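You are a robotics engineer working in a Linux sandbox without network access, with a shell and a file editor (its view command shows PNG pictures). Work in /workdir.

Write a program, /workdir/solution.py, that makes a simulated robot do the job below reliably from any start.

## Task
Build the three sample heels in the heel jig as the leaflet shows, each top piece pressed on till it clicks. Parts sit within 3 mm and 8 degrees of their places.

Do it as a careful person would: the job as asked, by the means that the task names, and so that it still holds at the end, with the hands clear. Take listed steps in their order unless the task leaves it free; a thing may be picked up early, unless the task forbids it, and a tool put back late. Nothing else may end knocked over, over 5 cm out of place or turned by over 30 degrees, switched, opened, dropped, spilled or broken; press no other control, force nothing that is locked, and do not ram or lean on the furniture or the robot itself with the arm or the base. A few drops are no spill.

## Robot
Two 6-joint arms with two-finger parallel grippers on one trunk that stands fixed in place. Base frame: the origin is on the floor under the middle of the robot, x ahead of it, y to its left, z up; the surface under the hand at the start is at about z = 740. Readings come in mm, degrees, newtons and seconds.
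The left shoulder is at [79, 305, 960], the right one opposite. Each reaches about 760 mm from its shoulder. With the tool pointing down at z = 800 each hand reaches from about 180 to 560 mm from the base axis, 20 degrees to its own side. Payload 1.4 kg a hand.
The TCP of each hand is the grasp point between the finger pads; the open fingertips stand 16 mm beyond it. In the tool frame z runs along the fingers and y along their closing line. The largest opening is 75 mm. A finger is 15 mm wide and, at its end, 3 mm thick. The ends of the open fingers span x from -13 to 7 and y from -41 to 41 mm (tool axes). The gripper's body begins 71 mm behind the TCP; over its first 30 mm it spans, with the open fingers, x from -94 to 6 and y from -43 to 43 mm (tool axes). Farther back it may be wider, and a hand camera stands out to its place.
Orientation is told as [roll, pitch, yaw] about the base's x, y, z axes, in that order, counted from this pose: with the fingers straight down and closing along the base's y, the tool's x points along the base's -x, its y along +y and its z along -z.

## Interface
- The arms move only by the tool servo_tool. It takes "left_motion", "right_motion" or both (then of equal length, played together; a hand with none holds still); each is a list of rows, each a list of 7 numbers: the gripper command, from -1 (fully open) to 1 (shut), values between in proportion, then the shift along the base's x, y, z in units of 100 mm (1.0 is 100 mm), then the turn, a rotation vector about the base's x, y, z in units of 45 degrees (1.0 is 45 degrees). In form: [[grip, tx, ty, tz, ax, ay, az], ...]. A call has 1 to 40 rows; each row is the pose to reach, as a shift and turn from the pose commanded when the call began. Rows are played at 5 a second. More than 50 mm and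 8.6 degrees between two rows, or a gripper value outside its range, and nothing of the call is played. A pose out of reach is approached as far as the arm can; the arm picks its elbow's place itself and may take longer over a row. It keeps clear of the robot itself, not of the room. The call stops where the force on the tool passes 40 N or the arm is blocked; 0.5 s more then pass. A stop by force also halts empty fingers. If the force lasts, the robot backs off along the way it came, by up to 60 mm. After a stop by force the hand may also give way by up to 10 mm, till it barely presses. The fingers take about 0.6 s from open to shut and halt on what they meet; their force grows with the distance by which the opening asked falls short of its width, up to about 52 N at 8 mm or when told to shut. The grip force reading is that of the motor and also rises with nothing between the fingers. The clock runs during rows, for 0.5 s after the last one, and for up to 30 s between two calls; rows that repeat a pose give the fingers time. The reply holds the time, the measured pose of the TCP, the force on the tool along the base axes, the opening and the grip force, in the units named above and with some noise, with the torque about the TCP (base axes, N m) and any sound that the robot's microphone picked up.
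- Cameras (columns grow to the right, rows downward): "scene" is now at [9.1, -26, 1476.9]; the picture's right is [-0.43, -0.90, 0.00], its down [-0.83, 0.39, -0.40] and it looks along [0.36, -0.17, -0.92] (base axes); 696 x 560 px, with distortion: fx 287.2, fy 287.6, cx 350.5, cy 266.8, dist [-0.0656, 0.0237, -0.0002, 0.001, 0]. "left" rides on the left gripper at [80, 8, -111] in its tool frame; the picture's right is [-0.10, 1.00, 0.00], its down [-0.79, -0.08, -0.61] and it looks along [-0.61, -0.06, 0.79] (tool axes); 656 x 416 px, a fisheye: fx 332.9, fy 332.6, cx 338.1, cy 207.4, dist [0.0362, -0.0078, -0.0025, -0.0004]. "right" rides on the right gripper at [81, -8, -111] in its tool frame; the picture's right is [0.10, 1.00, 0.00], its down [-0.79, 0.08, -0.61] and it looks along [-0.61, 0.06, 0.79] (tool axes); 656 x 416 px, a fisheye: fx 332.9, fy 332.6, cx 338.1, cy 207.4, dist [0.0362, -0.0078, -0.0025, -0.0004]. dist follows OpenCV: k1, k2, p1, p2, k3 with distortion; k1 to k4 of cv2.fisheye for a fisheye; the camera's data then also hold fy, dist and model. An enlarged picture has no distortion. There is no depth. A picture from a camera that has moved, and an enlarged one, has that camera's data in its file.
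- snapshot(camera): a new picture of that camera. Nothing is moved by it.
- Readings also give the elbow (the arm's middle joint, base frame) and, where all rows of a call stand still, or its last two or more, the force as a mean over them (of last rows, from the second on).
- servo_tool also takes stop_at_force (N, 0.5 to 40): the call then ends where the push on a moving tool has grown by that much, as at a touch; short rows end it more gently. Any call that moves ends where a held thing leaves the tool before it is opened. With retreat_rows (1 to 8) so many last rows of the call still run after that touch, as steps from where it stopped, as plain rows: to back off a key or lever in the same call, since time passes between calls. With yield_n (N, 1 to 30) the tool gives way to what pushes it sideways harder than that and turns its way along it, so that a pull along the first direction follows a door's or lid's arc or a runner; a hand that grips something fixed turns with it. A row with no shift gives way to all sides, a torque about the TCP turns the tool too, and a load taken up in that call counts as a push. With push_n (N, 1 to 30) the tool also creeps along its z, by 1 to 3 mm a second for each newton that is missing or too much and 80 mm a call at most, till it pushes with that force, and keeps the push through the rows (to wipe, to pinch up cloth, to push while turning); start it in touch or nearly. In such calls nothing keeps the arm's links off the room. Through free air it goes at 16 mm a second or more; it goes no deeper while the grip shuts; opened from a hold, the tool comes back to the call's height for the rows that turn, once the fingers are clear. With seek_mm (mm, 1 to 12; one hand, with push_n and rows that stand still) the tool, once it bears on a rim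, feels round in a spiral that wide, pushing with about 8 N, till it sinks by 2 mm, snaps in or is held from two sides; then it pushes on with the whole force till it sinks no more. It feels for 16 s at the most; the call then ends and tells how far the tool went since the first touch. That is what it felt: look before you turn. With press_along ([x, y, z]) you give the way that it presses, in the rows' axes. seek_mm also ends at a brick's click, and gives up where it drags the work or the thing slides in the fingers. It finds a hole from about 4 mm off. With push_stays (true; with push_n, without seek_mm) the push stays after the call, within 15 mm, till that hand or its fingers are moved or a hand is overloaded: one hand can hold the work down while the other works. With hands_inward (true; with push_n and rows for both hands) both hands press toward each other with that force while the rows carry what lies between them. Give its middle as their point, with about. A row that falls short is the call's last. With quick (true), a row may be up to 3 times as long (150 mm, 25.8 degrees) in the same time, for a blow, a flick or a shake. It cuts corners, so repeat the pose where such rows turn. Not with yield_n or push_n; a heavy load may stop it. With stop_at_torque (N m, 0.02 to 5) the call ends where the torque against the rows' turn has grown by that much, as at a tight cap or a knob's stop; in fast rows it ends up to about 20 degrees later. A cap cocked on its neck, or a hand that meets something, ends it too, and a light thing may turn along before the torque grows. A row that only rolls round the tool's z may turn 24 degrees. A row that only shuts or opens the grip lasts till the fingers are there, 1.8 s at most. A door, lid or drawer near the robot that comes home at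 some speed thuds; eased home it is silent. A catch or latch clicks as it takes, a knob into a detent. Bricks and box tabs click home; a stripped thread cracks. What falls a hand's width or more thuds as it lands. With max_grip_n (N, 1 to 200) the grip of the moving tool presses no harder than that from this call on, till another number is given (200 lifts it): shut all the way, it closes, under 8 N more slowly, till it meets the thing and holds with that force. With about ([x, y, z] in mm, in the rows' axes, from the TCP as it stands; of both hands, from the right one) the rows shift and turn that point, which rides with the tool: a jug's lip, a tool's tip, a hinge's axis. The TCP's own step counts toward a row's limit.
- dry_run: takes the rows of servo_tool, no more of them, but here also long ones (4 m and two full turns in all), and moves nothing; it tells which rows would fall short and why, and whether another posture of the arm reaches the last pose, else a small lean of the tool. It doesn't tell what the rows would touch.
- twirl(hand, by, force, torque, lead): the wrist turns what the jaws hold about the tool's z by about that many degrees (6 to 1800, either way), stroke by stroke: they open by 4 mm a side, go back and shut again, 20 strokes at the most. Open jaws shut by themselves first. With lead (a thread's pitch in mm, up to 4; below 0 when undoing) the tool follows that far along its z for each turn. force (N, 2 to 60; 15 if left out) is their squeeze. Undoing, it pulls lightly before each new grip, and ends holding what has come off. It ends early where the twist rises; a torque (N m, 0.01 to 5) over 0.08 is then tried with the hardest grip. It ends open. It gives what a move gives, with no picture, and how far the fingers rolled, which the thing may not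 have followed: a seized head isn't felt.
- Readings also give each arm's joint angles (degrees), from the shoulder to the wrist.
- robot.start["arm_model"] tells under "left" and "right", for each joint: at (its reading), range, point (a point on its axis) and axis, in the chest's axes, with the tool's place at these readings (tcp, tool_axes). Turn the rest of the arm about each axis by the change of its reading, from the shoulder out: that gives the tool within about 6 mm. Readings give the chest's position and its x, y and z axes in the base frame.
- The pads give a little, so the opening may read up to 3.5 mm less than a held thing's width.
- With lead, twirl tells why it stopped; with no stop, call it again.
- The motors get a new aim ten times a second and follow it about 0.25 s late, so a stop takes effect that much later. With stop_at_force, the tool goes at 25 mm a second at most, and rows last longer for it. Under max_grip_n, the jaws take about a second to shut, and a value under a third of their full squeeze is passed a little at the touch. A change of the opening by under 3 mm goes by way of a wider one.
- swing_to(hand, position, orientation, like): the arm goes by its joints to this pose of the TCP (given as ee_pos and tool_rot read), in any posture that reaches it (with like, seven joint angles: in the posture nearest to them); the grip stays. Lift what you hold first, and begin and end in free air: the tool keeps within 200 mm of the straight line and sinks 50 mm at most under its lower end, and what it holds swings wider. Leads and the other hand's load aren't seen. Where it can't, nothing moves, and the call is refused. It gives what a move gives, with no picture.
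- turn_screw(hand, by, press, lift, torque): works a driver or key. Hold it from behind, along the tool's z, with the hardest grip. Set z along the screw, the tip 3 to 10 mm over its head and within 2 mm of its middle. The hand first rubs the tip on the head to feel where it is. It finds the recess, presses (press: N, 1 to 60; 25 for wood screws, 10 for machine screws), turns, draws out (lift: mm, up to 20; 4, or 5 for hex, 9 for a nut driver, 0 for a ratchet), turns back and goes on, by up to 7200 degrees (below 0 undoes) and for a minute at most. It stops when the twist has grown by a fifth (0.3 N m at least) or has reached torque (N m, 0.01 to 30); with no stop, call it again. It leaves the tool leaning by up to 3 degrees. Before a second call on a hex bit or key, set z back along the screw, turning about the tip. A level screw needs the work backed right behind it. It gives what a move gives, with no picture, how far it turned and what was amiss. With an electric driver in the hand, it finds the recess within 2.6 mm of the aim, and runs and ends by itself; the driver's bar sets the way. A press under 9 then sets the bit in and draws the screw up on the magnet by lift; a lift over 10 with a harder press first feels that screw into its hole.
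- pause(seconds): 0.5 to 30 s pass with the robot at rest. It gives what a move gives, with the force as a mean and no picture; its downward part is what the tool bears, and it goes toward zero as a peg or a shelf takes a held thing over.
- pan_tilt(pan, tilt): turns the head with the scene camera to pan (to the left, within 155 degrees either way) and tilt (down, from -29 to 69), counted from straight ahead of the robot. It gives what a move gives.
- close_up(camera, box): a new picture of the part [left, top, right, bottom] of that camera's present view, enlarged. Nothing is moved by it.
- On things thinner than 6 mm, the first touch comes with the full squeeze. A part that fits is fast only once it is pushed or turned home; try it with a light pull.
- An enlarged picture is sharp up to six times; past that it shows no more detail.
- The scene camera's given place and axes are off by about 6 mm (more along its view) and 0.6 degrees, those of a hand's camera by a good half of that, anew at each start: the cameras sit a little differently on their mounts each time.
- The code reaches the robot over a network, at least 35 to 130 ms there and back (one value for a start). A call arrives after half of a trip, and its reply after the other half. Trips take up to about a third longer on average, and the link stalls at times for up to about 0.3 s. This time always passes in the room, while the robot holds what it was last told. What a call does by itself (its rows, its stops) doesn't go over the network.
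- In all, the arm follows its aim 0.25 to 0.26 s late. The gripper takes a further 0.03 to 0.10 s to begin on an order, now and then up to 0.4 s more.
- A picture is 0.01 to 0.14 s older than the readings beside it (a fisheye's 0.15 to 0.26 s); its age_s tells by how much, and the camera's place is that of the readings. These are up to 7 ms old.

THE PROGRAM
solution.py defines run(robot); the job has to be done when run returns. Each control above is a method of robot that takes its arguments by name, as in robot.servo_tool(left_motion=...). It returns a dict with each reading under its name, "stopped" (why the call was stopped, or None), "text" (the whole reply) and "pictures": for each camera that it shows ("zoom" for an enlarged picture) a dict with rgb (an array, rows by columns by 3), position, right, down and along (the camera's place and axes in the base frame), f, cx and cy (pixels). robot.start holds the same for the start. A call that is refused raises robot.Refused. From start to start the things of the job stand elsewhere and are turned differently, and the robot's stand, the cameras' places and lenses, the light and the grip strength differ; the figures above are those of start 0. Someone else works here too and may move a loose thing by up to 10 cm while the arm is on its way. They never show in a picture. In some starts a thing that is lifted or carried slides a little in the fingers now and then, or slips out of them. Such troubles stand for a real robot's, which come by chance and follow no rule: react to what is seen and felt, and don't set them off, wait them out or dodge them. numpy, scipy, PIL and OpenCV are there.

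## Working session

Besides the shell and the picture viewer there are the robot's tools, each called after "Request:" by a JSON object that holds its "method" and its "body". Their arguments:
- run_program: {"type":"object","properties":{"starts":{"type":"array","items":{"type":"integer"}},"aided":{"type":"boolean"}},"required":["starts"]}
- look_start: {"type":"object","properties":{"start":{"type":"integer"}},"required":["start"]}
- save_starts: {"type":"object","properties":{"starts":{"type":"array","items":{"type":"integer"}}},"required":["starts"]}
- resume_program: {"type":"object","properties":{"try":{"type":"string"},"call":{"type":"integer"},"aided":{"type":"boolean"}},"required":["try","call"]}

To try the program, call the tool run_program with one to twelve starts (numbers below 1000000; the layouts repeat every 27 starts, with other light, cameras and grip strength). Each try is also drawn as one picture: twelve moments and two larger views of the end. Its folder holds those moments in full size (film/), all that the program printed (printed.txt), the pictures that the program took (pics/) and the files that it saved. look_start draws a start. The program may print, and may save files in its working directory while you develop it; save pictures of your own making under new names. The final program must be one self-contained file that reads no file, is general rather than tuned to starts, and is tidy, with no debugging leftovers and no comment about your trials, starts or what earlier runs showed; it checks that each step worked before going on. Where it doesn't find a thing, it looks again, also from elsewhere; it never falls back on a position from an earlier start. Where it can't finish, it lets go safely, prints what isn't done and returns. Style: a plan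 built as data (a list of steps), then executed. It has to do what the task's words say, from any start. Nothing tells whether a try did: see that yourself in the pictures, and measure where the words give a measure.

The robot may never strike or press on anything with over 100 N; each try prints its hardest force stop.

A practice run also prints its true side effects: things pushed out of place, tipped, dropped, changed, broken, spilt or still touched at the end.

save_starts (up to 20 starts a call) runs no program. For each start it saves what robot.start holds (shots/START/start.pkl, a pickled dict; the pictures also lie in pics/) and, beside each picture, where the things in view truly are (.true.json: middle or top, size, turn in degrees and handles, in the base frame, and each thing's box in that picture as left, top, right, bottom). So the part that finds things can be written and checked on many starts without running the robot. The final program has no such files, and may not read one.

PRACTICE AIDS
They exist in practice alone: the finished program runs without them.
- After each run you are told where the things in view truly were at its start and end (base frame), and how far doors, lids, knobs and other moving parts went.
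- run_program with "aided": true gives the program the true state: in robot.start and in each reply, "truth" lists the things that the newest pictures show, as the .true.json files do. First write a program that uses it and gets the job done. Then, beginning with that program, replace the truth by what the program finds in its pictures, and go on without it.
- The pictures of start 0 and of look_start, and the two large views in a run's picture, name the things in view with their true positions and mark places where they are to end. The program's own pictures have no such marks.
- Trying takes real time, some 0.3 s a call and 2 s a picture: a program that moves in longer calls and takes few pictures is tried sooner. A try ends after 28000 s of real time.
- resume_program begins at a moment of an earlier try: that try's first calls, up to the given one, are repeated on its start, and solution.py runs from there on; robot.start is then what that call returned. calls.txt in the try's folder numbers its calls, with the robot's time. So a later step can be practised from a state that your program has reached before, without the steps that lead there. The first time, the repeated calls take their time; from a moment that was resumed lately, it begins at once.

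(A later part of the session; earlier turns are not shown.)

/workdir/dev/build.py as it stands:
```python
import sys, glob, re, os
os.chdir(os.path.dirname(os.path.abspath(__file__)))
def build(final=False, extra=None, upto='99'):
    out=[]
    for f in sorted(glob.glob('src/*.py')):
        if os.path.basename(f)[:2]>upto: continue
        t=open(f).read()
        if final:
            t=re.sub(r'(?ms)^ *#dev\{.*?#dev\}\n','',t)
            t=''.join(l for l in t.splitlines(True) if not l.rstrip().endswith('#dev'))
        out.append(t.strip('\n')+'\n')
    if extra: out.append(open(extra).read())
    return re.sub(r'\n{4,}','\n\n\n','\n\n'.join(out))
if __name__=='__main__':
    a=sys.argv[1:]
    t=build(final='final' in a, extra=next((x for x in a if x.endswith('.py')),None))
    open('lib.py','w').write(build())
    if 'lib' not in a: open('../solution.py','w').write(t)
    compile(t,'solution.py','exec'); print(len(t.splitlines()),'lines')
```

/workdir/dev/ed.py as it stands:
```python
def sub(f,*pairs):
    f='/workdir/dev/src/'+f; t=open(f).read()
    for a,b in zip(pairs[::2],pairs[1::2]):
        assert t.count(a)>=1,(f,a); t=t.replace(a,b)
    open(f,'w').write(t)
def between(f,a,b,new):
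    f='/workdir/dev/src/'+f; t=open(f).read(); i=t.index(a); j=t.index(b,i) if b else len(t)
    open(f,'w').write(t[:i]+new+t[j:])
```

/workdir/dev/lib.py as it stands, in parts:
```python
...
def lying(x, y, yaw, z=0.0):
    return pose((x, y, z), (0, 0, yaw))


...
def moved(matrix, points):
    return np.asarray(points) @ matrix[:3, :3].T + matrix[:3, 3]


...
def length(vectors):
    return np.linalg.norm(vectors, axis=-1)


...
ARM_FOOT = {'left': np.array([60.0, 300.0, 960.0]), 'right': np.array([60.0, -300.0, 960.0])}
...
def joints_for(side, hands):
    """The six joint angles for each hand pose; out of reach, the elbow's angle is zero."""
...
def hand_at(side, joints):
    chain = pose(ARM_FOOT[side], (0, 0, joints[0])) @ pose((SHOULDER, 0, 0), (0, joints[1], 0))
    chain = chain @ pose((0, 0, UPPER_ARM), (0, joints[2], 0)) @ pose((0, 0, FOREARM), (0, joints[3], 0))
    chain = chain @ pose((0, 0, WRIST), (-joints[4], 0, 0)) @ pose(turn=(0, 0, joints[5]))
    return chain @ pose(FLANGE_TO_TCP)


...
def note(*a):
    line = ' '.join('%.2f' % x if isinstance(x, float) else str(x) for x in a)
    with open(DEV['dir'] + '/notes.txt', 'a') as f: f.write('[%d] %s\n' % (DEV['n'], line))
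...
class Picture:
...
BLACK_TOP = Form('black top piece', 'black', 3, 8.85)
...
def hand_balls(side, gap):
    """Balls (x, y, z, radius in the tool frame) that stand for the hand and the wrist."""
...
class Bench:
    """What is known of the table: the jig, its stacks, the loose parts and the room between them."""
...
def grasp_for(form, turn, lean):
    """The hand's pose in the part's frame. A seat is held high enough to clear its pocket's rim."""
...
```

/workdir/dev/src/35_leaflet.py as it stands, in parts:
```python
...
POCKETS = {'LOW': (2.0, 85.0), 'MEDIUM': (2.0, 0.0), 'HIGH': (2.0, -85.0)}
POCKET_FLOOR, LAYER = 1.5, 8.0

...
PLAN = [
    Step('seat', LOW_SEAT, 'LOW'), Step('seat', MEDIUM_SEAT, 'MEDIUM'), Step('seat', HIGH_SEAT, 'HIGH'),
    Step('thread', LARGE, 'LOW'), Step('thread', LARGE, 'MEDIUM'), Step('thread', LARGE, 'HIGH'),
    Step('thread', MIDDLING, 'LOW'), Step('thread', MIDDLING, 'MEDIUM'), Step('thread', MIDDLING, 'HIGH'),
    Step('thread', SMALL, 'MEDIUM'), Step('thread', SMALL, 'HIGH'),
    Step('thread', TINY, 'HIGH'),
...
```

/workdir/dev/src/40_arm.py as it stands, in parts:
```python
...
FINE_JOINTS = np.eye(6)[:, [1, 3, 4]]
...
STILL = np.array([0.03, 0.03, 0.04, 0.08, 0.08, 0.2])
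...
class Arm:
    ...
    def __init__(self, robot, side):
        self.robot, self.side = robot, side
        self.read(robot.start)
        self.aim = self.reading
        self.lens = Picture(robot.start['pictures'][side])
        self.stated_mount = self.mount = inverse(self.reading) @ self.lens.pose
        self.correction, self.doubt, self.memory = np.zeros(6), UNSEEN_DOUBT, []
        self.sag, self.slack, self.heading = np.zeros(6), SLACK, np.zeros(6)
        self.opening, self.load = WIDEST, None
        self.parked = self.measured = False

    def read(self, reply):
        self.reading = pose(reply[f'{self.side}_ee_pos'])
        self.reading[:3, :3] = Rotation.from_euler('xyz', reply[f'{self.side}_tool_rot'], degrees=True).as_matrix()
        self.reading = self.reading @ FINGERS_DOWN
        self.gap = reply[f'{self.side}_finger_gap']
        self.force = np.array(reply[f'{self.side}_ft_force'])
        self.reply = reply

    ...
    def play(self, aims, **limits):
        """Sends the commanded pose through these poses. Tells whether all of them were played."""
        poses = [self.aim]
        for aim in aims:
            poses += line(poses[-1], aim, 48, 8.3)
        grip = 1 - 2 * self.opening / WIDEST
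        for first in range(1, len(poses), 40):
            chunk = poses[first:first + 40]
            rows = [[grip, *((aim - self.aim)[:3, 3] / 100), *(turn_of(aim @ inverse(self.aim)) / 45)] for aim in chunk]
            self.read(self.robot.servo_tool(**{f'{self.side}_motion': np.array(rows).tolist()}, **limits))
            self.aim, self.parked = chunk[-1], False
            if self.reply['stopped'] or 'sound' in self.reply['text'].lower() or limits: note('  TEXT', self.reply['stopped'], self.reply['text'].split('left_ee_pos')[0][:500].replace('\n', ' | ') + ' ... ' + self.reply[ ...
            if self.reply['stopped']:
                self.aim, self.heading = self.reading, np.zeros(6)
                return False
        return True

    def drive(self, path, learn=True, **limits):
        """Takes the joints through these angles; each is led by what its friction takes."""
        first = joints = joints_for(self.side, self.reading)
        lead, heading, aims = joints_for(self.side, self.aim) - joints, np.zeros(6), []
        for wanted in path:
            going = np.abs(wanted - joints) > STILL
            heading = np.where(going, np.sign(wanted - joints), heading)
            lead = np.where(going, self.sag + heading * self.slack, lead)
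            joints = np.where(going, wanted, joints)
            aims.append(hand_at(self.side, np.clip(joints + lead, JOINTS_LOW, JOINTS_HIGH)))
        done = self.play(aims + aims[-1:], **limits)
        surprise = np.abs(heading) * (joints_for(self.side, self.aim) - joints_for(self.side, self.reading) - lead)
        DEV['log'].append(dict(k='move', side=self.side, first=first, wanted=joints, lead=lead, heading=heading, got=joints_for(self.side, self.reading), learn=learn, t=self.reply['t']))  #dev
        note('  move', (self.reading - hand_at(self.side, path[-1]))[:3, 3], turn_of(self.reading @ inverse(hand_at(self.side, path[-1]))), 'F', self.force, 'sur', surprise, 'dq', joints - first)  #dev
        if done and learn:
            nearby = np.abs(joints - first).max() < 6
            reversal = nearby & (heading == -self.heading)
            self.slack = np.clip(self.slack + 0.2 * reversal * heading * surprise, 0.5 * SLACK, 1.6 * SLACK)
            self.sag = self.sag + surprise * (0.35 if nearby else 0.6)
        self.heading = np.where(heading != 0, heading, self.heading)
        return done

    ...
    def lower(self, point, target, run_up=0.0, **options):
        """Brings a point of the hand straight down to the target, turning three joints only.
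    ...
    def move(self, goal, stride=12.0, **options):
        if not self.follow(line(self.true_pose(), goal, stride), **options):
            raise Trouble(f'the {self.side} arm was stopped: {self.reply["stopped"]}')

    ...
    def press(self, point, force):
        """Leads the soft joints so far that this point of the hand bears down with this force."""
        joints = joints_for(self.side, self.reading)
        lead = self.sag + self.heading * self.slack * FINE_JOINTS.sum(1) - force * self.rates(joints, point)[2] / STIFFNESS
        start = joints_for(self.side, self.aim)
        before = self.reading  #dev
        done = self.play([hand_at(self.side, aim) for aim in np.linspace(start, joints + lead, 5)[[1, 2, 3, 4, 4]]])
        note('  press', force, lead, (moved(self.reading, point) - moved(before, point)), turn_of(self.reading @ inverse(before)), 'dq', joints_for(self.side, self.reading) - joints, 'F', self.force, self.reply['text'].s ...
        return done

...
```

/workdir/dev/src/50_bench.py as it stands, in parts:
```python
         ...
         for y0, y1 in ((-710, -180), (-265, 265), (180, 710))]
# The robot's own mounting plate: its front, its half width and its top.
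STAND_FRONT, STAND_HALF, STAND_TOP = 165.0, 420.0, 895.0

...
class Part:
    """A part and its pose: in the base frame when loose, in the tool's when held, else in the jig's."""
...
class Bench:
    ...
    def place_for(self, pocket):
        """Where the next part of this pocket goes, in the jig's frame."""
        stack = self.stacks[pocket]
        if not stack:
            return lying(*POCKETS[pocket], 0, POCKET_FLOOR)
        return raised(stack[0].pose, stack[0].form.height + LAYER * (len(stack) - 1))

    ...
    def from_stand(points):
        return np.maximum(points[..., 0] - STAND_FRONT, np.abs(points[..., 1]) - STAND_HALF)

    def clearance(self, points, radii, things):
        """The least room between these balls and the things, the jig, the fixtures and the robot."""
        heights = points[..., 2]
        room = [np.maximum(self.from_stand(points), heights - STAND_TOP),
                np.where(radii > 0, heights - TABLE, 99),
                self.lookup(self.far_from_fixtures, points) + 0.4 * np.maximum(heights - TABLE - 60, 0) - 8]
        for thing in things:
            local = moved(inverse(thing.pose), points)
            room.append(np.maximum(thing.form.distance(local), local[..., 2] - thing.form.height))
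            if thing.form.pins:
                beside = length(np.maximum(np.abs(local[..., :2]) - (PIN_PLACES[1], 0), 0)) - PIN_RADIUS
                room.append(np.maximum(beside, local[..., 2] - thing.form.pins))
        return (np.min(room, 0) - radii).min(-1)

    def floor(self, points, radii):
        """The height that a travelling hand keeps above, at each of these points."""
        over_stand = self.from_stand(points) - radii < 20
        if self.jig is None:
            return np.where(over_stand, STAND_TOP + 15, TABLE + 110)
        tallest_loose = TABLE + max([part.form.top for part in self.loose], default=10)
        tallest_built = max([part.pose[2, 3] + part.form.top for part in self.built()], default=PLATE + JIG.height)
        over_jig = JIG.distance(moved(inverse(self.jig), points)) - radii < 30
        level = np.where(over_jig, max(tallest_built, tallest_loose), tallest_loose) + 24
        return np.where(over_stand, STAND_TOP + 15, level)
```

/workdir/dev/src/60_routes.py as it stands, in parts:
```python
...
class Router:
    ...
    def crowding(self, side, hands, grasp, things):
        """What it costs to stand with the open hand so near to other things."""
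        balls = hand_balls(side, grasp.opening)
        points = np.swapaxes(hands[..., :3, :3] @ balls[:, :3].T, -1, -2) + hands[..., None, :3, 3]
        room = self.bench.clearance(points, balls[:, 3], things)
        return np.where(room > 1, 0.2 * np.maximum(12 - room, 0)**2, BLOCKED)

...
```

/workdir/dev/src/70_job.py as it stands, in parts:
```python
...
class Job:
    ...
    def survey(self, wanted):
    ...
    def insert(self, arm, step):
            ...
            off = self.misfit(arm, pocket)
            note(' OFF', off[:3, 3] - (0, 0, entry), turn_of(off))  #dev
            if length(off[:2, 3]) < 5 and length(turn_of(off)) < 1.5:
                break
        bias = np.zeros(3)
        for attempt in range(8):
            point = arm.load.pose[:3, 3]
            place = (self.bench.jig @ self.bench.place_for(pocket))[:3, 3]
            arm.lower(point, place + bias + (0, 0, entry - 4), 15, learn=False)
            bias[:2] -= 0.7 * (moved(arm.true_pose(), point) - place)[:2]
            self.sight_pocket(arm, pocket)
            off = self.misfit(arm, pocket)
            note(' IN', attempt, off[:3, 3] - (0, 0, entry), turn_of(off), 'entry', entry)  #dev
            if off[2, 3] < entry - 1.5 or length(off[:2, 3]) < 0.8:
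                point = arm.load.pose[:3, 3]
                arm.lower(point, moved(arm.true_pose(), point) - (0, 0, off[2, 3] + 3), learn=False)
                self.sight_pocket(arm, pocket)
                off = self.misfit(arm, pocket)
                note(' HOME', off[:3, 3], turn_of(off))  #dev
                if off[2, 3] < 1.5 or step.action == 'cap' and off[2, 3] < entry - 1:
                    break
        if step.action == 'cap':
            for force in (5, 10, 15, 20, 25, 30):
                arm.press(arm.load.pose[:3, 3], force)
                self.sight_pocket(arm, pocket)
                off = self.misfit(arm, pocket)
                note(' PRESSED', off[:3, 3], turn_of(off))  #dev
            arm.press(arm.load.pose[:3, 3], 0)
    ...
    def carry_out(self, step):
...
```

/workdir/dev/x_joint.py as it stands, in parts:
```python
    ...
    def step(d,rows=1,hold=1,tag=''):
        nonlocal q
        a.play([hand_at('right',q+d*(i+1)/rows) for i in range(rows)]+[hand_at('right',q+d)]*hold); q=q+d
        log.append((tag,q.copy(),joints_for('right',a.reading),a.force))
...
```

```bash
cd /workdir/dev; cat > /tmp/e.py <<'E'
from ed import *
sub('35_leaflet.py','POCKET_FLOOR, LAYER = 1.5, 8.0','POCKET_FLOOR, LAYER = 2.0, 8.0')
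sub('40_arm.py',"""        self.read(robot.start)
        self.aim = self.reading
        self.lens = Picture(robot.start['pictures'][side])
        self.stated_mount""","""        self.read(robot.pause(seconds=0.5))
        self.aim = self.reading
        self.lens = Picture(robot.snapshot(camera=side)['pictures'][side])
        self.stated_mount""",
"""            if self.reply['stopped'] or 'sound' in self.reply['text'].lower() or limits: note('  TEXT', self.reply['stopped'], self.reply['text'].split('left_ee_pos')[0][:500].replace('\\n', ' | ') + ' ... ' + self.reply['text'].split('head pan')[-1][:300].replace('\\n', ' | '))  #dev
""","""            extra = [l for l in self.reply['text'].splitlines() if not l.startswith(('left_', 'right_', 't:', 'chest', 'head pan'))]  #dev
            if extra or self.reply['stopped']: note('  TEXT', self.reply['stopped'], extra)  #dev
""",
"""        lead, heading, aims = joints_for(self.side, self.aim) - joints, np.zeros(6), []
        for wanted in path:
            going = np.abs(wanted - joints) > STILL
""","""        lead, heading, aims = joints_for(self.side, self.aim) - joints, np.zeros(6), []
        lead = self.sag + np.clip(lead - self.sag, -0.5 * self.slack, 0.5 * self.slack) * FINE_JOINTS.sum(1)
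        for wanted in path:
            going = np.abs(wanted - joints) > STILL
""",
"""        if done and learn:
""","""        if done and learn and np.abs(surprise).max() > 2:
            self.aim = hand_at(self.side, joints_for(self.side, self.reading) + lead)
            self.reply['stopped'], done = 'out of reach', False
        elif done and learn:
""",
"self.sag = self.sag + surprise * (0.35 if nearby else 0.6)","self.sag = self.sag + surprise * np.where(np.abs(joints - first) > 1.5, 0.4, 0.1)",
", self.reply['text'].split('left_ee_pos')[0][:300].replace('\\n', ' | '), [k for k in self.reply if k not in self.robot.start])  #dev",")  #dev")
sub('50_bench.py',"""# The robot's own mounting plate: its front, its half width and its top.
STAND_FRONT, STAND_HALF, STAND_TOP = 165.0, 420.0, 895.0""","""# The robot's own mounting plate (its front, half width and top) and the radius of its shoulders.
STAND_FRONT, STAND_HALF, STAND_TOP, SHOULDER_RADIUS = 160.0, 440.0, 848.0, 64.0""",
"""        room = [np.maximum(self.from_stand(points), heights - STAND_TOP),
""","""        shoulders = np.hypot(points[..., 0] - ARM_FOOT['left'][0], np.abs(points[..., 1]) - ARM_FOOT['left'][1])
        robot = np.minimum(np.maximum(self.from_stand(points), heights - STAND_TOP), shoulders - SHOULDER_RADIUS)
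        room = [radii + 0.5 * (robot - radii) - 2,
""","STAND_TOP + 15","STAND_TOP + 35")
sub('70_job.py',"entry - 4), 15","entry - 7), 15","if off[2, 3] < entry - 1.5 or length(off[:2, 3]) < 0.8:","if off[2, 3] < entry - 2.5 or length(off[:2, 3]) < 0.8:","if off[2, 3] < 1.5 or step.action == 'cap' and off[2, 3] < entry - 1:","if off[2, 3] < 2.5 or step.action == 'cap':")
E
PYTHONPATH=. python3 /tmp/e.py; cat > x_caps.py <<'E'
def run(robot):
    job=Job(robot); b=job.bench
    try:
        for st in PLAN[:12]: b.stacks[st.pocket].append(Part(st.form,b.place_for(st.pocket)))
        print([f.name for f in job.survey([s.form for s in PLAN[12:]])])
        for st in PLAN[12:]: job.carry_out(st)
    except Trouble as t: print(t)
E
python3 build.py x_caps.py
```

```text
1296 lines
```

Request:
{"method": "resume_program", "body": {"try": "014_start3", "call": 371}}

```text
start 3: the program ran to its end; ended at 689 s after 22 calls; force stops 0; side effects: none; picture: runs/016_start3/film.png
truly, at the start (base frame, mm): low heel seat middle [290.0, -108.0, 758.0], turned 61.0 degrees; large lift middle [374.0, 334.0, 744.0], turned 122.0 degrees; middling lift middle [539.0, 103.0, 744.0], turned -34.0 degrees; medium heel seat middle [384.0, -483.0, 762.0], turned -67.0 degrees; large lift middle [595.0, -174.0, 744.0], turned -156.0 degrees; middling lift middle [374.0, 108.0, 744.0], turned 89.0 degrees; small lift middle [321.0, -9.0, 744.0], turned -99.0 degrees; high heel seat middle [366.0, -337.0, 766.0], turned -31.0 degrees; large lift middle [263.0, 169.0, 744.0], turned -77.0 degrees; middling lift middle [341.0, -231.0, 744.0], turned 64.0 degrees; small lift middle [574.0, -292.0, 744.0], turned -3.0 degrees; tiny lift middle [485.0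, 229.0, 744.0], turned -14.0 degrees; top piece middle [263.0, -467.0, 744.0], turned -150.0 degrees; top piece middle [285.0, -310.0, 744.0], turned 169.0 degrees; top piece middle [603.0, -7.0, 744.0], turned -162.0 degrees
truly, at the end (base frame, mm): low heel seat middle [474.0, -4.0, 766.0], turned -90.0 degrees; large lift middle [473.0, -4.0, 767.0], turned -89.0 degrees; middling lift middle [472.0, -4.0, 775.0], turned -90.0 degrees; medium heel seat middle [474.0, -90.0, 770.0], turned -90.0 degrees; large lift middle [472.0, -176.0, 767.0], turned -90.0 degrees; middling lift middle [472.0, -90.0, 775.0], turned -90.0 degrees; small lift middle [471.0, -90.0, 783.0], turned -91.0 degrees; high heel seat middle [473.0, -176.0, 774.0], turned -90.0 degrees; large lift middle [473.0, -90.0, 767.0], turned -89.0 degrees; middling lift middle [471.0, -176.0, 775.0], turned -91.0 degrees; small lift middle [470.0, -176.0, 783.0], turned -90.0 degrees; tiny lift middle [470.0, -176.0, 791.0], turned -90.0 degrees; top piece middle [263.0, -467.0, 744.0], turned -150.0 degrees; top piece middle [285.0, -310.0, 744.0], turned 169.0 degrees; top piece middle [603.0, -7.0, 744.0], turned -162.0 degrees
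[]
the right arm was stopped: out of reach
```

```bash
cd /workdir/runs/016_start3; cut -c1-330 notes.txt | tail -14
```

```text
[1] jig [467.05 -92.11] 0.11 0.94
[4] part grey top piece [ 284.64 -306.15] -101.21 0.84
[4] part black top piece [ 260.86 -461.76] -60.22 0.83
[4] part orange top piece [595.14  -6.95] -71.31 0.74
[4] == STEP black top piece LOW right (0, 18) [ 260.86 -461.76] False 8.39
[4]   TEXT None ["right joints allow a turn about the tool's z of: [70.0, -150.0]"]
[4]   move [0.34 2.15 3.25] [-0.31 -0.07 -0.31] F [-0.5 -1.5  2.4] sur [-0.64  0.99 -0.05 -0.82  0.47 -0.86] dq [ 29.46  -0.52  33.88 -48.64  -7.37  28.54]
[5] mount right [-2.04 -2.64 10.16  0.06  0.12  0.14] 1.00
[6] sight black top piece [ 3.99 12.32 -3.67  1.91  2.43 -1.5   0.32] 1.00 97
[6]   TEXT None ["right joints allow a turn about the tool's z of: [90.0, 0.0]"]
[6]   move [-0.56  1.75  2.63] [-0.37 -0.17 -0.  ] F [0.7 0.7 2.3] sur [-0.36  1.1  -0.54 -0.23  0.27 -0.29] dq [ -3.29  10.11   1.68 -14.74  -0.09  -5.73]
[7] sight black top piece [ 1.96  2.47 -0.74  0.02  0.2   0.06 -0.21] 1.00 97
[7]   TEXT None ["right hand out of reach, approached as far as the arm can: row 2 (row 2: the arm would meet the robot's body; short by 7.0 mm and 0.0 degrees)", "right joints allow a turn about the tool's z of: [90.0, 0.0]"]
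[7]   move [ 0.59  4.01 17.24] [-0.14 -0.    0.26] F [1.8 0.1 1.9] sur [-0.87  4.64  0.48 -5.11  0.3  -0.54] dq [-0.87  4.97  0.61 -5.59  0.37 -0.51]
```

```bash
cd /workdir/dev; cat > /tmp/e.py <<'E'
from ed import *
sub('40_arm.py',"'chest', 'head pan'))]","'chest', 'head pan')) and 'allow a turn' not in l]",
"""            if self.reply['stopped']:
                self.aim""","""            self.halted = self.reply['stopped'] or ('out of reach' if 'out of reach' in self.reply['text'] else None)
            if self.halted:
                self.aim""",
"""        if done and learn and np.abs(surprise).max() > 2:
            self.aim = hand_at(self.side, joints_for(self.side, self.reading) + lead)
            self.reply['stopped'], done = 'out of reach', False
        elif done and learn:""","""        if done and learn:""",
'{self.reply["stopped"]}','{self.halted}')
sub('50_bench.py',"radii + 0.5 * (robot - radii) - 2","radii + np.minimum(0.1 * (robot - radii), 1) + np.maximum(0.7 * (robot - radii - 15), 0) + 0.5")
sub('60_routes.py',"0.2 * np.maximum(12 - room, 0)**2","0.3 * np.maximum(12 - room, 0)**2")
E
PYTHONPATH=. python3 /tmp/e.py; python3 build.py x_caps.py
```

```text
1294 lines
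```

Request:
{"method": "resume_program", "body": {"try": "014_start3", "call": 371}}

```text
start 3: the program ran to its end; ended at 686 s after 22 calls; force stops 0; side effects: none; picture: runs/017_start3/film.png
truly, at the start (base frame, mm): low heel seat middle [290.0, -108.0, 758.0], turned 61.0 degrees; large lift middle [374.0, 334.0, 744.0], turned 122.0 degrees; middling lift middle [539.0, 103.0, 744.0], turned -34.0 degrees; medium heel seat middle [384.0, -483.0, 762.0], turned -67.0 degrees; large lift middle [595.0, -174.0, 744.0], turned -156.0 degrees; middling lift middle [374.0, 108.0, 744.0], turned 89.0 degrees; small lift middle [321.0, -9.0, 744.0], turned -99.0 degrees; high heel seat middle [366.0, -337.0, 766.0], turned -31.0 degrees; large lift middle [263.0, 169.0, 744.0], turned -77.0 degrees; middling lift middle [341.0, -231.0, 744.0], turned 64.0 degrees; small lift middle [574.0, -292.0, 744.0], turned -3.0 degrees; tiny lift middle [485.0, 229.0, 744.0], turned -14.0 degrees; top piece middle [263.0, -467.0, 744.0], turned -150.0 degrees; top piece middle [285.0, -310.0, 744.0], turned 169.0 degrees; top piece middle [603.0, -7.0, 744.0], turned -162.0 degrees
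truly, at the end (base frame, mm): low heel seat middle [474.0, -4.0, 766.0], turned -90.0 degrees; large lift middle [473.0, -4.0, 767.0], turned -89.0 degrees; middling lift middle [472.0, -4.0, 775.0], turned -90.0 degrees; medium heel seat middle [474.0, -90.0, 770.0], turned -90.0 degrees; large lift middle [472.0, -176.0, 767.0], turned -90.0 degrees; middling lift middle [472.0, -90.0, 775.0], turned -90.0 degrees; small lift middle [471.0, -90.0, 783.0], turned -91.0 degrees; high heel seat middle [473.0, -176.0, 774.0], turned -90.0 degrees; large lift middle [473.0, -90.0, 767.0], turned -89.0 degrees; middling lift middle [471.0, -176.0, 775.0], turned -91.0 degrees; small lift middle [470.0, -176.0, 783.0], turned -90.0 degrees; tiny lift middle [470.0, -176.0, 791.0], turned -90.0 degrees; top piece middle [263.0, -467.0, 744.0], turned -150.0 degrees; top piece middle [285.0, -310.0, 744.0], turned 169.0 degrees; top piece middle [603.0, -7.0, 744.0], turned -162.0 degrees
[]
the right arm was stopped: out of reach
```

```bash
cd /workdir/runs/017_start3; cut -c1-330 notes.txt | tail -9; cd ../../dev; python3 - <<'E'
from lib import *
for lean in (0,10,18):
    h=lying(260.86,-461.76,-60.2,740)@grasp_for(BLACK_TOP,0,lean).pose
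    b=hand_balls('right',61); p=moved(h,b[:,:3]); d=np.maximum(Bench.from_stand(p),p[:,2]-STAND_TOP)-b[:,3]; i=d.argmin(); print(lean,h[:3,3],d[i],p[i],b[i])
E
```

```text
[4] part orange top piece [595.15  -6.94] -71.30 0.74
[4] == STEP black top piece LOW right (0, 18) [ 260.86 -461.76] False 28.02
[4]   move [0.34 2.05 3.55] [-0.53 -0.08 -0.34] F [ 0.1 -1.4  1.2] sur [-0.75  1.15 -0.14 -0.75  0.68 -0.95] dq [ 29.56  -0.86  34.07 -48.62  -7.57  28.84]
[5] mount right [-2.21 -2.74 10.13  0.06  0.12  0.13] 1.00
[6] sight black top piece [ 4.1  12.36 -3.91  1.87  2.42 -1.52  0.32] 1.00 97
[6]   move [-0.65  1.99  2.48] [-0.13 -0.21  0.05] F [0.1 1.5 1.5] sur [-0.25  1.04 -0.48 -0.35  0.04 -0.2 ] dq [ -3.37  10.28   1.47 -14.5    0.14  -5.83]
[7] sight black top piece [ 1.9   2.03 -0.71 -0.02  0.22  0.06 -0.21] 1.00 97
[7]   TEXT None ["right hand out of reach, approached as far as the arm can: row 1 (row 1: the arm would meet the robot's body; short by 3.0 mm and 0.0 degrees)"]
[7]   move [ 1.35  3.91 17.42] [0.03 0.08 0.28] F [ 0.5 -0.4  1.7] sur [ 0.84 -1.87 -0.8   1.26 -0.4   1.04] dq [-0.72  4.89  0.73 -5.74  0.11 -0.28]
0 [ 261.43 -462.76  757.3 ] 33.73396441583097 [ 214.73 -397.32  868.3 ] [  80.   -8. -111.   21.]
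10 [ 260.32 -460.82  757.75] 23.644497447624474 [ 204.64 -379.7   853.17] [  80.   -8. -111.   21.]
18 [ 259.46 -459.32  757.75] 16.66107744465799 [ 197.66 -367.51  838.6 ] [  80.   -8. -111.   21.]
```

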